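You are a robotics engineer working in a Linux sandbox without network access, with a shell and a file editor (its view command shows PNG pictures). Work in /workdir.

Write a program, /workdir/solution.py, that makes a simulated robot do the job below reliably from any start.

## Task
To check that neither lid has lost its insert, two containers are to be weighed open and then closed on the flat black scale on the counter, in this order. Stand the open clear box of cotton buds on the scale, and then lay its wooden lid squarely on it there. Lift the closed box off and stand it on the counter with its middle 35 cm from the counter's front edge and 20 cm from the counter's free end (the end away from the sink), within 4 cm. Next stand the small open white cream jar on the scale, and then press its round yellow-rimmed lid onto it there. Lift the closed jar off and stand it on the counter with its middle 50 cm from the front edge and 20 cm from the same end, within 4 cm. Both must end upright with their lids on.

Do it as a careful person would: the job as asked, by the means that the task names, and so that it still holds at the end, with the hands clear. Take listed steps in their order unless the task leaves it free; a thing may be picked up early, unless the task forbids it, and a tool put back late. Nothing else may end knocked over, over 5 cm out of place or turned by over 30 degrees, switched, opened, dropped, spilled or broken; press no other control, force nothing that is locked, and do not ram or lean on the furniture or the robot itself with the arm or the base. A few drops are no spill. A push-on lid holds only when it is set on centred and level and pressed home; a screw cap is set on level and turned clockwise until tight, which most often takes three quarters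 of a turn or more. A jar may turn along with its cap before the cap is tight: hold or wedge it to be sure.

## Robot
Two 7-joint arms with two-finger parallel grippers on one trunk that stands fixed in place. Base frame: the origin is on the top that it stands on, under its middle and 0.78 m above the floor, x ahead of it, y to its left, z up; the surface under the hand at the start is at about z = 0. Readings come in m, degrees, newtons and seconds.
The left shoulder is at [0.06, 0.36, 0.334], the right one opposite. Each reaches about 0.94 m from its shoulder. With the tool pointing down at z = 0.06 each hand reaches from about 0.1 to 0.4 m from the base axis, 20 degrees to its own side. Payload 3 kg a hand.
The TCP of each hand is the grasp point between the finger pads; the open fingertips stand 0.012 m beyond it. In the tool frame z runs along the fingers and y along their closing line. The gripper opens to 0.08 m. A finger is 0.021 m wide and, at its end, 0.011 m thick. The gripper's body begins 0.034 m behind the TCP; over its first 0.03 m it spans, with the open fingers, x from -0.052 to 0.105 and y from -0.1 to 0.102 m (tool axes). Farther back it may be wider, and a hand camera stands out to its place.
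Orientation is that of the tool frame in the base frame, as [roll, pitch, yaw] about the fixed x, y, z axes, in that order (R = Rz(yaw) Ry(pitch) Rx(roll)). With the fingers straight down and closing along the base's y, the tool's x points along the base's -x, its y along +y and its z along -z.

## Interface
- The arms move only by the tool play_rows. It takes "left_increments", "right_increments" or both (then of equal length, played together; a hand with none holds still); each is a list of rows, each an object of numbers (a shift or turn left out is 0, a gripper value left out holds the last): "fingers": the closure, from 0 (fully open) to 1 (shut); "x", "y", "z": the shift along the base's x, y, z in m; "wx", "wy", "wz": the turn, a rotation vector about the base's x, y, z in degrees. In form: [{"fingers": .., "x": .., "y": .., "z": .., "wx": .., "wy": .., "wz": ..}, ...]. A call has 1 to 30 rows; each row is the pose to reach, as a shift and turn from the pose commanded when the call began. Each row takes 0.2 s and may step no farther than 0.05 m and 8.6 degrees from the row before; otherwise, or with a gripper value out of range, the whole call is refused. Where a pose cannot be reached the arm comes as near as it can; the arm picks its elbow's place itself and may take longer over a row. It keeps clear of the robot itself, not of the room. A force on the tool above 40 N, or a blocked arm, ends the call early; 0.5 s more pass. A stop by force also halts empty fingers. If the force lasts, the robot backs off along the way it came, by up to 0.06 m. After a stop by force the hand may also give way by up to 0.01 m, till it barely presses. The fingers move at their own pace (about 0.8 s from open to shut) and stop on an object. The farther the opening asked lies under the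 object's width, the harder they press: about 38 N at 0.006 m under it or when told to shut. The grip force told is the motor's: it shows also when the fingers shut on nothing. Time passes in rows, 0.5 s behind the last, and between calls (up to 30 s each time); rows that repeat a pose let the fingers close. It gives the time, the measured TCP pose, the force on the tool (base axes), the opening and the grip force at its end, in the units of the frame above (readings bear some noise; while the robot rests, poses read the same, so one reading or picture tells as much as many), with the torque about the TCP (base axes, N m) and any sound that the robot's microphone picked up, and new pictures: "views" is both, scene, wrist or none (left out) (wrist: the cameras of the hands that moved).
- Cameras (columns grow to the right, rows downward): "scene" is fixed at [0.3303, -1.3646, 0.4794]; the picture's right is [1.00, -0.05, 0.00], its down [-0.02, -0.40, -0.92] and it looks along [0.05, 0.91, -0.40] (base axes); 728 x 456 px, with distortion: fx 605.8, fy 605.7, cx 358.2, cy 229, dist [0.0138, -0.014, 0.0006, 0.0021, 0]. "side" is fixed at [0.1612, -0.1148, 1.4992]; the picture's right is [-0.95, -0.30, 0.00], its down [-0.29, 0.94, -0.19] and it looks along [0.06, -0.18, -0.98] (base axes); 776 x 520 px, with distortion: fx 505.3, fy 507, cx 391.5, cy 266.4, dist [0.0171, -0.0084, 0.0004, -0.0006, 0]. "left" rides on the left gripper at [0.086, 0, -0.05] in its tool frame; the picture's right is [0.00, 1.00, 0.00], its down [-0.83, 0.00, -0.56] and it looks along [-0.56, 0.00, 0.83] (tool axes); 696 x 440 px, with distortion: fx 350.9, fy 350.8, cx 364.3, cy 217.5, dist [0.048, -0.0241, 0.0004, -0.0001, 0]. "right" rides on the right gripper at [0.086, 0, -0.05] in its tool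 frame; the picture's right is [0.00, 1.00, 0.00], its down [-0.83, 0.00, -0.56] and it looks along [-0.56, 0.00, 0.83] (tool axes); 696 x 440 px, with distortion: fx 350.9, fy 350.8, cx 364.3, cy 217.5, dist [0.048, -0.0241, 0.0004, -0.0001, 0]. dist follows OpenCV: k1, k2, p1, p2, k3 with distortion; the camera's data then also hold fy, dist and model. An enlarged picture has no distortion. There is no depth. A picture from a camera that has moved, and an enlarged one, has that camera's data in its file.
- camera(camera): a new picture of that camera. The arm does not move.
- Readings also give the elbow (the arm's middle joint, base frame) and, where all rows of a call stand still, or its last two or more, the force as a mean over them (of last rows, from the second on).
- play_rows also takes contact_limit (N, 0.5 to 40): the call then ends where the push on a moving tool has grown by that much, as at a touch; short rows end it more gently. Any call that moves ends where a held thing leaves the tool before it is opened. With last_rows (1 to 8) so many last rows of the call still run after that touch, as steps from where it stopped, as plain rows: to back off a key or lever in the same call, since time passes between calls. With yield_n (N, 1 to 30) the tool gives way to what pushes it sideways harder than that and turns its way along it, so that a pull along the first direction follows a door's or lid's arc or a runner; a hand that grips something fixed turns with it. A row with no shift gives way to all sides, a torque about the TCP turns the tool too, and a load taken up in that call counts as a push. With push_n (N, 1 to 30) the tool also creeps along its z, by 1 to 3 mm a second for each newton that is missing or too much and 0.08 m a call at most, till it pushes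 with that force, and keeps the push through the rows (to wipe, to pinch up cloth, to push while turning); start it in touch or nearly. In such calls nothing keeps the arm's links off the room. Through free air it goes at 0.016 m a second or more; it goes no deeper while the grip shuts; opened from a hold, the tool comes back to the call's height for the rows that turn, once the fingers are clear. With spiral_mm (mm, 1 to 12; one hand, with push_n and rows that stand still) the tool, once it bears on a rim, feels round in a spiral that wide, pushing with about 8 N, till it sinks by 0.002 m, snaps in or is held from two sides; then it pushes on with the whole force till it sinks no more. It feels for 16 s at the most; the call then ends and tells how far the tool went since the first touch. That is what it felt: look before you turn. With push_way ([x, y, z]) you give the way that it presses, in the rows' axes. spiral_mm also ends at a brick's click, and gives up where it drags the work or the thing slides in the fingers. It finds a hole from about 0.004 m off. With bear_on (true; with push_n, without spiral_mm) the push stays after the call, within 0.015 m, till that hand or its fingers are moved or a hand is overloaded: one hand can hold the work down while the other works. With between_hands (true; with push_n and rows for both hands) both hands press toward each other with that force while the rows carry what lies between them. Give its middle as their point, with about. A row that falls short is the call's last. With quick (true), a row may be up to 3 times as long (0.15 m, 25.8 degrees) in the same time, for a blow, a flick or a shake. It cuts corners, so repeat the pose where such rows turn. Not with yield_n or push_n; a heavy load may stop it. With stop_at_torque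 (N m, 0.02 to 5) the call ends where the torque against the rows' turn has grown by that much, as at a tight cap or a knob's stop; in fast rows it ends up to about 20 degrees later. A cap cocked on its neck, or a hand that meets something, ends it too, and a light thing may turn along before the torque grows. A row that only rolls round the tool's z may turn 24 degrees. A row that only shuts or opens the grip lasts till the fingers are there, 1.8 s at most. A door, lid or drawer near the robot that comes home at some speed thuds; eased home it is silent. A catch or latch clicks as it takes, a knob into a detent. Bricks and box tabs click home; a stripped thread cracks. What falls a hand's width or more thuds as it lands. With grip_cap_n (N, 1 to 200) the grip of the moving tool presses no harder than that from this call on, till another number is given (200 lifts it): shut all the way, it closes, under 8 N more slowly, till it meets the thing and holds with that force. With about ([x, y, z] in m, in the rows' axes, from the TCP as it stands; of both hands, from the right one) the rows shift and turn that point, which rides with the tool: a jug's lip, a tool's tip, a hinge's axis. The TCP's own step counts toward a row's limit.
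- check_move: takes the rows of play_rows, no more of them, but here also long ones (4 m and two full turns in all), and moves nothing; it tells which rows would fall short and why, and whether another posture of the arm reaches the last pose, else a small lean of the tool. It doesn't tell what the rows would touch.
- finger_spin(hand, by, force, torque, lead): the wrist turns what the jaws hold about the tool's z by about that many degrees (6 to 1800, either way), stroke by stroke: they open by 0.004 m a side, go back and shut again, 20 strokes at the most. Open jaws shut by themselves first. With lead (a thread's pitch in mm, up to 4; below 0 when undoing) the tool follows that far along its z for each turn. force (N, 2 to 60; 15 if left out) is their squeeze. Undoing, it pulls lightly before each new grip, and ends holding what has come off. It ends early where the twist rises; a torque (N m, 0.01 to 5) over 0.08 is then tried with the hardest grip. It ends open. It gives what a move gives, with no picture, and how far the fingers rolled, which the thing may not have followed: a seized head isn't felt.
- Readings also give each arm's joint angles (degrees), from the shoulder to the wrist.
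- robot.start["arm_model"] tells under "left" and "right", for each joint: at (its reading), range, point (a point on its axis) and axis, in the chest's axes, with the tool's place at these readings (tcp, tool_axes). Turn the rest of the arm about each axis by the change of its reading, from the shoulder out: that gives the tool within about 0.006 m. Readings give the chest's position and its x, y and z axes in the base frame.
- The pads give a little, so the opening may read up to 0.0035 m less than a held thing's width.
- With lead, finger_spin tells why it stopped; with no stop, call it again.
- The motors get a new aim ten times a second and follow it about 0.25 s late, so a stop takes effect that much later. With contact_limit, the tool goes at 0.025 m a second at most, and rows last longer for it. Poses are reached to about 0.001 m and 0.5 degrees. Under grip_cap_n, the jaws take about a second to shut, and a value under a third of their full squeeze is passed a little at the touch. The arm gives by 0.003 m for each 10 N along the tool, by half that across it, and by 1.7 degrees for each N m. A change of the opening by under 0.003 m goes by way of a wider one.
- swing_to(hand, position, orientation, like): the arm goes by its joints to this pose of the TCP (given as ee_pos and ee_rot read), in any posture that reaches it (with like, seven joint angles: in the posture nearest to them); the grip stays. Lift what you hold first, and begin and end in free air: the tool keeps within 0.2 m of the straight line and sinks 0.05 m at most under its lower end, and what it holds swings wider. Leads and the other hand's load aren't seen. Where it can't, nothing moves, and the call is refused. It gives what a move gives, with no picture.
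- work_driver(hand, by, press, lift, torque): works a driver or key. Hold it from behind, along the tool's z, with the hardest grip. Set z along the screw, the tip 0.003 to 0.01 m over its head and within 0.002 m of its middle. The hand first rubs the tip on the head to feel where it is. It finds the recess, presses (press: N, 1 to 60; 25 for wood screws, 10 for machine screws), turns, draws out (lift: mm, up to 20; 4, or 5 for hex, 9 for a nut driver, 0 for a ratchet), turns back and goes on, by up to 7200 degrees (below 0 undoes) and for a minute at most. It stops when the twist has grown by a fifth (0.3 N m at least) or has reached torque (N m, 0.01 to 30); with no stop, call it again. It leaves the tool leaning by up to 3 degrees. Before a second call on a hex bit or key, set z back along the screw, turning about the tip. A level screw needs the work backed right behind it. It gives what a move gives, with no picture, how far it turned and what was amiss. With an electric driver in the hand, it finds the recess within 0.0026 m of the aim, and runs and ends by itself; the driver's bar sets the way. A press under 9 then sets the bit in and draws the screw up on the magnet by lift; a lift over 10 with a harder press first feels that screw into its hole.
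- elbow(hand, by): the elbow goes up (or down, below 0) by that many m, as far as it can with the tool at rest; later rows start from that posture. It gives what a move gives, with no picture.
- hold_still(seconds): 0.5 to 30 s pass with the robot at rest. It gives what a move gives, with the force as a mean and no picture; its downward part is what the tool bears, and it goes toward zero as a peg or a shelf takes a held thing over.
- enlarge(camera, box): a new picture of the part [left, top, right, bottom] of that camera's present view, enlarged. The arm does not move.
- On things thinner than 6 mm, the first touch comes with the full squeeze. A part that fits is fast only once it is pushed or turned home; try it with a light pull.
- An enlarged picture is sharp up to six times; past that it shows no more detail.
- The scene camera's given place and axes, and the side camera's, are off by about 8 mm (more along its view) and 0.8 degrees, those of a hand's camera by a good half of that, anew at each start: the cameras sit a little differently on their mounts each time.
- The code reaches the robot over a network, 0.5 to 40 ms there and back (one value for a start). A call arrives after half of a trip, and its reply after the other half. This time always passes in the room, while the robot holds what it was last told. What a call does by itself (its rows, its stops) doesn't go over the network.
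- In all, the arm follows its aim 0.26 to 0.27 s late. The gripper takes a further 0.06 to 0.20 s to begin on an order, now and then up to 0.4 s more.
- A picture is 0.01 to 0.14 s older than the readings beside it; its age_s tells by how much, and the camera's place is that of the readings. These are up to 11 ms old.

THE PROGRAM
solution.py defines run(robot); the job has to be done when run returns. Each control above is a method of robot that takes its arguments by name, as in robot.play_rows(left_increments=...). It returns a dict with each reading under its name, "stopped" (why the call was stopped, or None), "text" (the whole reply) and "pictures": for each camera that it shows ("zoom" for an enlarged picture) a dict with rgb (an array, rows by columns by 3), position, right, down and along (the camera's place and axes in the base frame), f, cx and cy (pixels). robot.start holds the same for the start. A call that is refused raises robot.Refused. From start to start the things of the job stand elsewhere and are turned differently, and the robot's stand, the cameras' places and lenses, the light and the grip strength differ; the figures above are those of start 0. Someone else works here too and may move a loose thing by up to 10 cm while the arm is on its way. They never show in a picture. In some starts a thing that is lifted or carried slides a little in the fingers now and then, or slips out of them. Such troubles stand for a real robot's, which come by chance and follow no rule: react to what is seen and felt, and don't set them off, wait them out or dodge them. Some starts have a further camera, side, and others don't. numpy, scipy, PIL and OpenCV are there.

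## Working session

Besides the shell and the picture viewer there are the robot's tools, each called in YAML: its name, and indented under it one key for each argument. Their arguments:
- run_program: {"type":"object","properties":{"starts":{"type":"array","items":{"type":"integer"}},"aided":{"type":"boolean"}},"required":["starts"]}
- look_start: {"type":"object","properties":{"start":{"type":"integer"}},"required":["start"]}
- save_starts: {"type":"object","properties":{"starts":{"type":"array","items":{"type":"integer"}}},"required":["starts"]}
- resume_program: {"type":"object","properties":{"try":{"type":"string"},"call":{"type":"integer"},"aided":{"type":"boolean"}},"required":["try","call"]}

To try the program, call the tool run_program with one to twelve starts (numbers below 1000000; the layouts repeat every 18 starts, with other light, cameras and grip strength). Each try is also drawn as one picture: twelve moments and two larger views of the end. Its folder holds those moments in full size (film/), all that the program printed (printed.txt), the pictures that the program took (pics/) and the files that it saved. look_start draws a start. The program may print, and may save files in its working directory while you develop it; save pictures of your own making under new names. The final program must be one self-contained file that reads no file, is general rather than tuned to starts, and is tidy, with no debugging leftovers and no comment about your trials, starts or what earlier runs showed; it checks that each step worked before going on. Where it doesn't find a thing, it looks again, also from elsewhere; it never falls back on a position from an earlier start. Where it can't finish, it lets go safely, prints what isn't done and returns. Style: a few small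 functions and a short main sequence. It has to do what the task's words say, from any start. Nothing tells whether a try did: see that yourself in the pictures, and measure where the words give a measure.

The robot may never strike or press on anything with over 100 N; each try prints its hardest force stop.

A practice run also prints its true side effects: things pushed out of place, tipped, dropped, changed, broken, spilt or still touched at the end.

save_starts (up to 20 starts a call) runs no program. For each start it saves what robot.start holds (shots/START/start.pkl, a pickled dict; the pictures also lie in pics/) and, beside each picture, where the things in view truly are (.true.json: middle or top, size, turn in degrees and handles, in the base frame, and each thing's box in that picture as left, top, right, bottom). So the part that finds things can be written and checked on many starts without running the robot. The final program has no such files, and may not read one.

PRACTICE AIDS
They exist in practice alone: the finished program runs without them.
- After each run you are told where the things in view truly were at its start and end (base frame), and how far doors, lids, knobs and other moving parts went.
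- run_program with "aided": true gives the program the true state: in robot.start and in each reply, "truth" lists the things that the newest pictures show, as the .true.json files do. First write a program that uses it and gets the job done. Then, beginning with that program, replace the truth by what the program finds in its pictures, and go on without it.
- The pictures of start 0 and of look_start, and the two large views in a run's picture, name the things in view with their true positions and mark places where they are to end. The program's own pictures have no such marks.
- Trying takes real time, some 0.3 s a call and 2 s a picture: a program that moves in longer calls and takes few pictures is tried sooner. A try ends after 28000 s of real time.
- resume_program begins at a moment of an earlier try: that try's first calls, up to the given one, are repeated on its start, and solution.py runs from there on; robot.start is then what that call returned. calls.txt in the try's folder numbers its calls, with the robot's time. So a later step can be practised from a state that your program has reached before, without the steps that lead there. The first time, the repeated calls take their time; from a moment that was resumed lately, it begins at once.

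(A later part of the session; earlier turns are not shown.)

View /workdir/v/m.png

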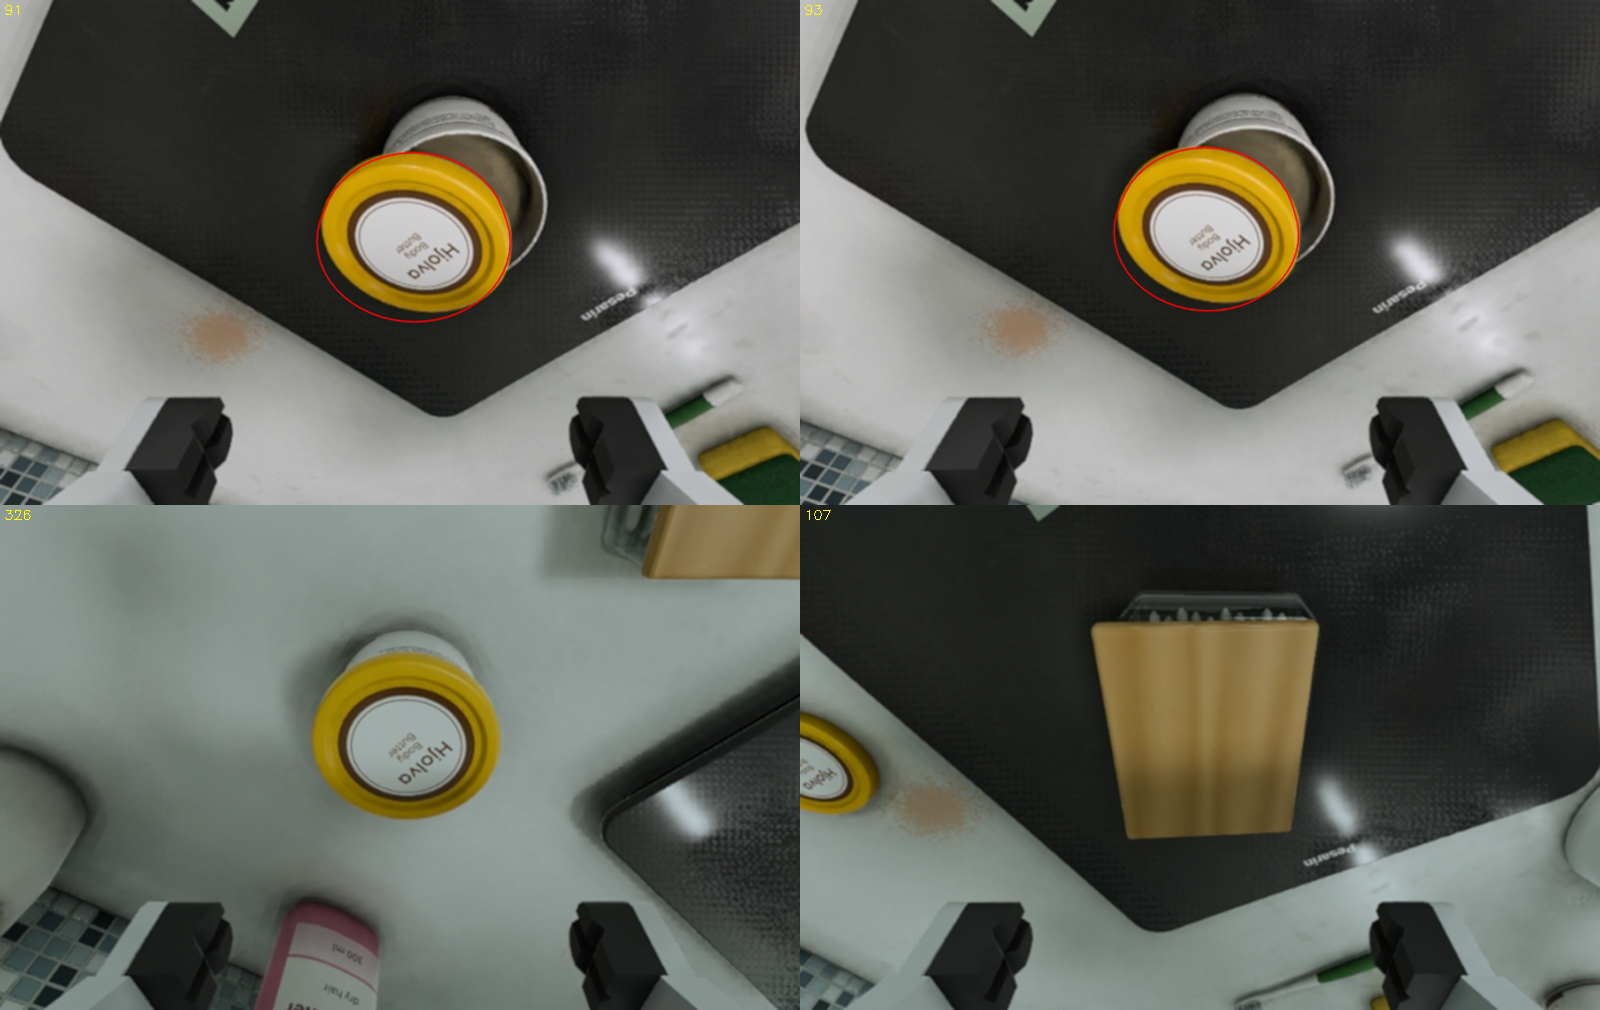

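```bash
cd /workdir && cmp main.py solution.py && sed -n 1,420p main.py
```

```text
"""Weigh a box of cotton buds and a cream jar, open and closed, and stand them at their places.

A hand's pose is [x, y, z, heading, lean]: its camera looks along the heading, and a positive lean
points the fingers that way. A thing's place is [x, y, height of its underside, yaw].
Lengths are in m and angles in degrees.
"""
import warnings
from collections import namedtuple
from contextlib import suppress
from itertools import chain, product

import cv2
import numpy as np
from scipy import ndimage, spatial
from scipy.spatial.transform import Rotation

# A level outline: half length, half width (None for a circle) and height above the underside.
Ring = namedtuple("Ring", "a b z")
# body: the thing's size; mark: the patch that it is known by; least: the match that counts as found;
# share: how much of its outline has to lie on a picture's edges.
Kind = namedtuple("Kind", "body mark least share", defaults=[0.55])
KINDS = {
    "scale": Kind(Ring(0.15, 0.15, 0.024), Ring(0.15, 0.15, 0.024), 0.55),
    "box": Kind(Ring(0.045, 0.035, 0.04), Ring(0.036, 0.03, 0.006), 0.55, 0.4),
    "wooden lid": Kind(Ring(0.046, 0.036, 0.011), Ring(0.046, 0.036, 0.011), 0.38),
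    "jar": Kind(Ring(0.032, None, 0.049), Ring(0.031, None, 0.047), 0.3),
    "yellow lid": Kind(Ring(0.036, None, 0.01), Ring(0.036, None, 0.01), 0.33),
}
OUTLINES = {
    "box": [Ring(0.0443, 0.0344, 0.002), Ring(0.0443, 0.0344, 0.04)],
    "wooden lid": [Ring(0.0453, 0.0353, 0.0043), Ring(0.0453, 0.0353, 0.011)],
    "cream": [Ring(0.031, None, 0.049)],
    "jar": [Ring(0.031, None, 0.008), Ring(0.032, None, 0.049)],
    "yellow lid": [Ring(0.0346, None, 0.001), Ring(0.0346, None, 0.0087), Ring(0.0331, None, 0.01)],
}
# The TCP lies z above the underside and off the middle by ahead (see ahead()); gap is the width that
# is held, and turn the heading's angle to the thing's length. A thing's first grip is its best.
Grip = namedtuple("Grip", "z ahead leans gap turn", defaults=[0])
GRIPS = {
    "box": [Grip(0.022, 0, (0, 15, -15), 0.0695),
            *(Grip(0.03, wall, (0, 15, -15), 0.001, turn)
              for wall, turn in ((0.044j, 90), (-0.044j, 90), (0.034j, 0), (-0.034j, 0)))],
    "wooden lid": [Grip(0.016, 0, (0,), 0.071)],
    "jar": [Grip(0.036, 0, (0, 15, -15, -25, -35, -45), 0.063),
            Grip(0.043, 0, (0, 10, -10, 20, -20, 30, -30, 40, -40, -50, -60), 0.063)],
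    "yellow lid": [Grip(0.0145, 0, (0,), 0.071)],
}
PRESSES = [Grip(0.024, 0, (0, 15), 0), Grip(0.024, -0.022, (15, 30, 45), 0)]
# A lid goes on front edge first, tipped by lean and so far above its seat, and slides that edge against
# the rim: a lid that plugs in slides forward, one that reaches round the rim slides back.
Hook = namedtuple("Hook", "edge lean above slide")
# seat: the shut lid's underside above the container's; snaps: the lid is pressed home and then holds;
# grip: on the closed container; goal: from the front edge and the free end.
Pair = namedtuple("Pair", "container lid seat hook snaps grip goal")
PAIRS = (
    # The loose wooden lid overhangs, so the closed box is taken by its end, from under the lid.
    Pair("box", "wooden lid", 0.0357, Hook(0.041, 4, 0.0013, 0.003), False,
         Grip(0.0185, 0.0405, (-50,), 0.0695), (0.35, 0.20)),
    Pair("jar", "yellow lid", 0.043, Hook(0.033, 7, 0.003, -0.003), True,
         Grip(0.046, 0, (0, 15, -15), 0.071), (0.50, 0.20)),
)
SEATS = {pair.lid: pair.seat for pair in PAIRS}
# What a thing may come to lean on when it slips from the fingers.
PROPS = [(name, "scale") for name in GRIPS] + [(pair.lid, pair.container) for pair in PAIRS]
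NUDGE = Grip(0.016, 0, (0,), 0)
Plan = namedtuple("Plan", "arm grip way grasp carry")
SCALE_TOP = KINDS["scale"].body.z
CRUISE = 0.30
# The berths to give tall things, and with them the heights to carry at, in the order of preference.
BERTHS = (0.06, 0.03, 0)
LOW, HIGH = (0.042, 0.06), (0.075, 0.1, 0.13)
LEEWAYS = ((0.06, LOW), (0.03, LOW), (0.06, HIGH), (0.03, HIGH), (0, LOW), (0, HIGH))
CELL = 0.005
UP = np.array([0, 0, 1.0, 0, 0])
COMPASS = [np.array([np.cos(angle), np.sin(angle), 0, 0]) for angle in np.radians(range(0, 360, 15))]
ROW, COLUMN = np.mgrid[:440, :696]
FINGERS = (ROW > 290) & (abs(COLUMN - 364) > 90) & (abs(COLUMN - 364) < 1.3 * ROW - 160)


class Trouble(Exception):
    """A step did not go as planned."""


# ---------------------------------------------------------------- seeing

def grid(x0, x1, y0, y1, step, z):
    return np.stack(np.meshgrid(np.arange(x0, x1, step), np.arange(y0, y1, step), [z],
                                indexing="ij"), -1)[:, :, 0]


def ramp(value, zero, one):
    return np.clip((value - zero) / (one - zero), 0, 1)


def blur(image, sigma):
    return cv2.GaussianBlur(np.ascontiguousarray(image), (0, 0), sigma)


def depth_in(ring, x, y, yaw):
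    """How far points, given from the ring's middle, lie inside it."""
    if ring.b is None:
        return ring.a - np.hypot(x, y)
    turned = (x + 1j * y) * np.exp(-1j * np.radians(yaw))
    return np.minimum(ring.a - abs(turned.real), ring.b - abs(turned.imag))


def around(place, reach):
    return place[0] - reach, place[0] + reach, place[1] - reach, place[1] + reach


class Picture:
    """A hand camera's picture, with the counter's colour scaled to 1."""

    def __init__(self, data, white, shift):
        self.rgb = data["rgb"].astype(np.float32) / white
        self.axes = np.array([data["right"], data["down"], data["along"]])
        self.place = data["position"] + shift @ self.axes
        self.f, self.centre, self.dist = data["f"], np.array([data["cx"], data["cy"]]), data["dist"]

    def project(self, points):
        seen = (points - self.place) @ self.axes.T
        xy = seen[..., :2] / np.maximum(seen[..., 2:], 1e-3)
        r2 = np.minimum((xy ** 2).sum(-1, keepdims=True), 2.5)
        return xy * (1 + self.dist[0] * r2 + self.dist[1] * r2 ** 2) * self.f + self.centre

    def sample(self, pixels, hide=FINGERS):
        rgb = np.where(hide[..., None], np.float32("nan"), self.rgb)
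        return cv2.remap(rgb, pixels.astype(np.float32), None, cv2.INTER_LINEAR, borderValue=(np.nan,) * 3)

    def plan_view(self, points):
        return self.sample(self.project(points))


def counter_colour(shots):
    pixels = np.concatenate([shot["rgb"][:280:4, ::4].reshape(-1, 3) for shot in shots])
    grey = pixels.mean(1)
    return np.median(pixels[grey >= np.median(grey)], 0).astype(np.float32)


def mount_shift(shots):
    """How far the camera sits from its given place, from where it sees the open, dark fingertips."""
    light = np.max([blur(shot["rgb"].max(2), 0.8) for shot in shots], 0)
    dark = FINGERS & (light < np.percentile(light[300:, 100:600], [4, 50]) @ [0.45, 0.55])
    labels, count = ndimage.label(ndimage.binary_opening(dark, iterations=2))
    if count < 2:
        raise Trouble("the fingertips are not seen")
    boxes = ndimage.find_objects(labels)
    left, right = sorted((boxes[i] for i in np.argsort(np.bincount(labels.ravel())[1:])[-2:]),
                         key=lambda box: box[1].start)
    corners = np.array([[left[1].stop, left[0].start], [right[1].start, right[0].start]]) - 0.5
    xy = (corners - [shots[0]["cx"], shots[0]["cy"]]) / shots[0]["f"]
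    xy /= 1 + shots[0]["dist"][0] * (xy ** 2).sum(1, keepdims=True)
    return np.array([0, 0.034, 0.103]) - np.append(xy.mean(0), 1) * 0.08 / (xy[1, 0] - xy[0, 0])


def likeness(name, view):
    """How much each pixel of a plan view looks like the named thing, from 0 to about 1.

    The box is known by the stripes of its buds; there the number is complex, at twice their yaw.
    """
    if name == "box":
        grey = view.mean(-1)
        slope = np.dot(np.stack(np.gradient(blur(grey, 0.5) - blur(grey, 1.3)), -1), [1, 1j])
        stripes = (slope / (abs(slope) + 0.006)) ** 2
        return -stripes / 0.6 * ramp(blur(grey, 1.5), 0.18, 0.33)
    r, g, b = np.moveaxis(blur(view, 0.6), -1, 0) + 0.02
    warm, red = (r - b) / r, (r - g) / r
    hue, cream = red / np.maximum(warm, 0.1), warm - 3 * abs(red - warm / 3)
    return {"scale": ramp(g, 0.55, 0.35),
            "wooden lid": ramp(warm, 0.2, 0.45) * ramp(hue, 0.24, 0.32),
            "yellow lid": ramp(warm, 0.25, 0.6) * ramp(hue, 0.4, 0.32),
            "jar": ramp(cream, 0.01, 0.08) * ramp(warm, 0.4, 0.3) * ramp(g, 0.2, 0.4)}[name]


def match(name, pictures, area, z):
    """Score and place of the best match for a thing whose underside is at z."""
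    mark, step, band = KINDS[name].mark, {"scale": 0.004, "box": 0.0015}.get(name, 0.002), 0.012
    points = grid(*area, step, z + mark.z)
    cue = np.nanmean([likeness(name, picture.plan_view(points)) for picture in pictures], 0)
    reach = int((np.hypot(mark.a, mark.b or 0) + 2 * band) / step)
    x, y = np.mgrid[-reach:reach + 1, -reach:reach + 1] * step
    found = []
    for yaw in range(-90, 90, 6) if mark.b and mark.b != mark.a else [0]:
        depth = depth_in(mark, x, y, yaw)
        inside = (depth > 0) & (depth < (0.011 if name == "yellow lid" else 1))
        border = (depth > -band) & ~inside
        turned = cue * np.exp(-2j * np.radians(yaw) * (name == "box"))
        kernel = inside / inside.sum() - border / border.sum()
        score = cv2.filter2D(np.nan_to_num(turned.real).astype(np.float32), -1, kernel)
        found.append((score.max(), np.array([*points.reshape(-1, 3)[score.argmax(), :2], z, yaw])))
    return max(found, key=lambda item: item[0])


def detect(name, pictures, area, heights, demand=1.0):
    score, place = max((match(name, pictures, area, z) for z in heights), key=lambda item: item[0])
    return place if score > demand * KINDS[name].least else None


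def outline_points(rings, place=(0, 0, 0, 0)):
    """Points all round the rings of a thing at this place."""
    circle = np.exp(2j * np.pi * np.arange(48) / 48)
    square = np.array([1, 1 + 1j, 1j, -1 + 1j, -1, -1 - 1j, -1j, 1 - 1j])
    points = [(p.real, p.imag, ring.z) for ring in rings
              for p in (ring.a * circle if ring.b is None else ring.a * square.real + 1j * ring.b * square.imag)]
    return Rotation.from_euler("z", place[3], True).apply(points) + place[:3]


def contrast(outline, rgb, on_scale):
    """A measure of colour that is higher inside the named outline than around it."""
    r, g, b = np.moveaxis(rgb, -1, 0)
    if outline == "box":
        return np.minimum(g, 0.4) if on_scale else 6 * (g - r) - g
    return g if outline == "jar" else r - b


def falls(profiles):
    return np.nan_to_num(-ndimage.gaussian_filter(profiles, (1, 5), order=(0, 1), mode="nearest"))


def fit(picture, outline, place, free_z=False):
    """Refine a place so that the thing's outline lies on the picture's edges; also the share that does."""
    rings = OUTLINES[outline]
    slack = np.array([0.001, 0.001, 0.001 * free_z, 1.0 * bool(rings[0].b)])
    offsets = np.arange(-30, 30.1, 0.25)

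    def hull(change):
        return spatial.ConvexHull(picture.project(outline_points(rings, place + change * slack)))

    def outside(change, pixels):
        sides = hull(change).equations
        return pixels @ sides[:, :2].T + sides[:, 2]

    for span in (7, 2, 1, 0.5):
        shape = hull(np.zeros(4))
        corners = shape.points[np.append(shape.vertices, shape.vertices[0])]
        along = np.append(0, np.cumsum(np.linalg.norm(np.diff(corners, axis=0), axis=1)))
        spots = np.stack([np.interp(np.linspace(0, along[-1], 160), along, c) for c in corners.T], -1)
        outward = shape.equations[outside(np.zeros(4), spots).argmax(1), :2]
        rgb = picture.sample(spots[:, None] + offsets[:, None] * outward[:, None], hide=ROW < 0)
        drop = falls(contrast(outline, rgb, place[2] > SCALE_TOP / 2))
        # The edge of one bright bud must not outweigh those of two clear walls.
        edge = np.sqrt(drop.clip(0, np.percentile(drop.max(1), 30) if outline == "box" and span > 2 else 1))
        motion = np.array([-outside(change, spots).max(1) for change in np.eye(4)])
        changes = np.array(list(product(*(np.linspace(-span, span, 11) if s else [0] for s in slack))))
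        index = np.round((changes @ motion - offsets[0]) * 4).astype(int).clip(0, len(offsets) - 1)
        best = edge[np.arange(len(spots)), index].sum(1).argmax()
        place = place + changes[best] * slack
    # A glint takes the colour out of the wood's edge, so there a step in brightness counts too.
    close = np.array([drop, abs(falls(rgb.mean(-1))) * (outline == "wooden lid")])[..., abs(offsets) < 5]
    on_edge = (abs(close.argmax(2) - close.shape[2] // 2) < 7) & (close.max(2) > 0)
    return place, on_edge.any(0).mean()


def lock_on(picture, outline, starts, free_z):
    """The best fit that can be had from several rough places, and its share."""
    fits = [fit(picture, outline, fit(picture, outline, start, free_z)[0], free_z) for start in starts]
    return max(fits, key=lambda item: item[1])


def held_place(picture, name, gripped):
    """The place of a lid in the fingers; its height is the one it was gripped at, unless it has slid down."""
    slid = fit(picture, name, gripped, free_z=True)[0]
    return slid if slid[2] < gripped[2] - 0.0012 else fit(picture, name, gripped)[0]


def counter_corner(pictures, scale):
    """x of the counter's front edge and y of its free end: the long lines that all views agree on."""
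    points = grid(scale[0] - 0.6, scale[0] + 0.35, scale[1] - 0.8, scale[1] + 0.8, 0.003, 0)
    slopes = np.abs([np.gradient(blur(picture.plan_view(points).mean(-1), 1.5)) for picture in pictures])
    across, along = np.nan_to_num(np.nanmean(slopes, 0))
    x, y = points[:, 0, 0], points[0, :, 1]
    fronts = np.median(across[:, abs(y - scale[1]) < 0.45], 1) * (x < scale[0] - 0.17)
    front = x[fronts.argmax()]
    ends = np.percentile(along[x > front], 35, 0) * (abs(y - scale[1]) > 0.17)
    if min(fronts.max(), ends.max()) < 0.004:
        raise Trouble("the counter's edges are not seen")
    return front, y[ends.argmax()]


def stereo_points(one, other, points):
    """Points above the counter, from two pictures that were taken side by side."""
    one, other = sorted((one, other), key=lambda picture: picture.place[1])
    a, b = (picture.plan_view(points).mean(-1) * 160 for picture in (one, other))
    matcher = cv2.StereoSGBM_create(-4, 64, 5, 200, 1600, 1, 31, 12, 60, 2)
    shift = matcher.compute(*(np.nan_to_num(view).clip(0, 255).astype(np.uint8) for view in (a, b))) / 16
    row, column = np.nonzero((shift > 3) & (abs(cv2.Sobel(blur(a, 1), -1, 1, 0)) > 16))
    shift = shift[row, column]
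    alike = abs(a[row, column] - blur(b, 0.8)[row, np.round(column - shift).astype(int)]) < 25
    shift = shift * (points[0, 1, 1] - points[0, 0, 1])
    rise = shift / (shift + other.place[1] - one.place[1])
    return (points[row, column] + (one.place - points[row, column]) * rise[:, None])[alike]


def without_specks(mask, least):
    labels, count = ndimage.label(ndimage.binary_dilation(mask))
    return mask & (np.bincount(labels[mask], minlength=count + 1)[labels] >= least)


def height_map(strips, cells):
    """How high things stand on each cell, where two pairs of pictures agree; the back wall is filled in."""
    x, y = cells[:, 0, 0], cells[0, :, 1]
    points = grid(x[0], x[-1] + 0.3, y[0] - 0.3, y[-1] + 0.3, 0.0022, 0)
    clouds = [stereo_points(*pair, points) for strip in strips for pair in zip(strip, strip[1:])]
    # Close to the trunk, what stands high is the moving arm itself.
    clouds = [cloud[(cloud[:, 0] > 0.2) | (cloud[:, 2] < 0.12)] for cloud in clouds]
    bins = [np.append(x, x[-1] + CELL) - CELL / 2, np.append(y, y[-1] + CELL) - CELL / 2, np.arange(0, 0.25, 0.01)]
    hits = [np.histogramdd(cloud, bins)[0] > 0 for cloud in clouds]
    solid = np.any(hits, 0) & (sum(ndimage.maximum_filter(hit, 3).astype(int) for hit in hits) >= 2)
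    heights = (without_specks(solid, 12) * (bins[2][1:] * 1.1 + 0.005)).max(2)
    votes = sum(hit[:, :, 2:].sum((1, 2)) for hit in hits)
    farthest = np.nonzero(votes > 0.3 * votes.max())[0][-1]
    wall = x[np.argmax(votes * (x > x[farthest] - 0.03))]
    heights[x > wall - 0.012] = 1
    return heights


# ---------------------------------------------------------------- moving

def rotation(poses):
    poses = np.asarray(poses, float)
    return Rotation.from_euler("yz", np.stack([180 - poses[..., 4], poses[..., 3]], -1), True)


def dense(path, step=0.04):
    """The poses along a path after its first, in steps that one row may take."""
    legs = []
    for a, b in zip(path, path[1:]):
        count = max(np.linalg.norm((b - a)[:3]) / step, np.linalg.norm((b - a)[3:]) / 7, 1)
        legs.append(np.linspace(a, b, int(np.ceil(count)) + 1)[1:])
    return np.concatenate(legs)


def at_height(pose, z):
    return np.array([*pose[:2], z, *pose[3:]])


def ahead(pose, distance):
    """The pose shifted along its heading; the imaginary part of the distance goes to its left."""
    shift = distance * np.exp(1j * np.radians(pose[3]))
    return pose + [shift.real, shift.imag, 0, 0, 0]


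def tipped(pose, hook):
    """The pose leaned back about the front edge of the lid that hangs under it."""
    moved = complex(hook.edge, -0.015) * (1 - np.exp(-1j * np.radians(hook.lean)))
    return ahead(pose, moved.real) + [0, 0, moved.imag, 0, -hook.lean]


def seen_from(pose, place):
    """Where a place lies from a pose, as the distance that ahead() takes, and how far it is turned."""
    distance = complex(*(place[:2] - pose[:2])) / np.exp(1j * np.radians(pose[3]))
    return distance, (place[3] - pose[3] + 90) % 180 - 90


def squared(place, pose):
    """Fingers centre and square an oblong thing, so the pose that held it corrects a place near it."""
    distance, turn = seen_from(pose, place)
    if abs(distance.imag) > 0.003 or abs(turn) > 3:
        return place
    return np.array([*ahead(pose, distance.real)[:2], place[2], place[3] - turn])


def hover(pose):
    """The pose from which the hand looks at, enters and leaves a grasp."""
    return pose + 0.025 * UP - 0.05 * np.append(rotation(pose).apply([0, 0, 1]), [0, 0])


def block(*spans):
    return np.array(list(product(*(np.linspace(a, b, int((b - a) / 0.025) + 2) for a, b in spans))))


HAND = np.concatenate([
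    block((-0.011, 0.011), (0.04, 0.052), (-0.034, 0.012)),
    block((-0.011, 0.011), (-0.052, -0.04), (-0.034, 0.012)),
    block((-0.032, 0.032), (-0.102, 0.102), (-0.1, -0.034)),
    block((-0.052, 0.105), (-0.04, 0.04), (-0.09, -0.034)),
    block((-0.048, 0.048), (-0.048, 0.048), (-0.25, -0.11)),
])


class Arm:
    def __init__(self, robot, name):
        self.robot, self.name, self.side = robot, name, 1 if name == "left" else -1
        self.shoulder = np.add(robot.start["chest position"], robot.start["arm_model"][name]["point"][0])
        self.home = np.array([0.33, 0.38 * self.side, 0.48, 0, -34])
        self.white = self.shift = self.posture = self.trail = None
        self.snapped = False
        self.note(robot.start, 0)

    def note(self, reply, heading):
        """Take over the readings, with the heading counted in the turn nearest to the given one."""
        self.reply, self.gap = reply, reply[self.name + "_finger_gap"]
        self.snapped |= "heard: snap" in reply["text"]
        self.checked = {}
        self.turn = Rotation.from_euler("xyz", reply[self.name + "_ee_rot"], True)
        x, y, z = self.turn.as_matrix().T
        heading += (np.degrees(np.arctan2(-y[0], y[1])) - heading + 180) % 360 - 180
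        self.pose = np.array([*reply[self.name + "_ee_pos"], heading, np.degrees(np.arctan2(-x[2], -z[2]))])

    def rows(self, poses):
        rows, last = [], np.zeros(3)
        for pose in poses:
            turn = (rotation(pose) * self.turn.inv()).as_rotvec(degrees=True)
            other_way = turn * (1 - 360 / max(np.linalg.norm(turn), 1))
            last = min(turn, other_way, key=lambda option: np.linalg.norm(option - last))
            rows.append(dict(zip(("x", "y", "z", "wx", "wy", "wz"), map(float, (*(pose - self.pose)[:3], *last)))))
        return {self.name + "_increments": rows}

    def reaches(self, path):
        key = np.array(path).tobytes()
        if key not in self.checked:
            self.checked[key] = "short" not in self.robot.check_move(**self.rows(path))["text"]
        return self.checked[key]

    def play(self, poses, **options):
        self.note(self.robot.play_rows(**self.rows(poses), **options), self.pose[3] / 2 + poses[-1][3] / 2)
        if "left the tool" in (self.reply["stopped"] or ""):
            self.trail = None
            raise Trouble(f"the {self.name} hand lost what it held")
        return self.reply["stopped"]
```

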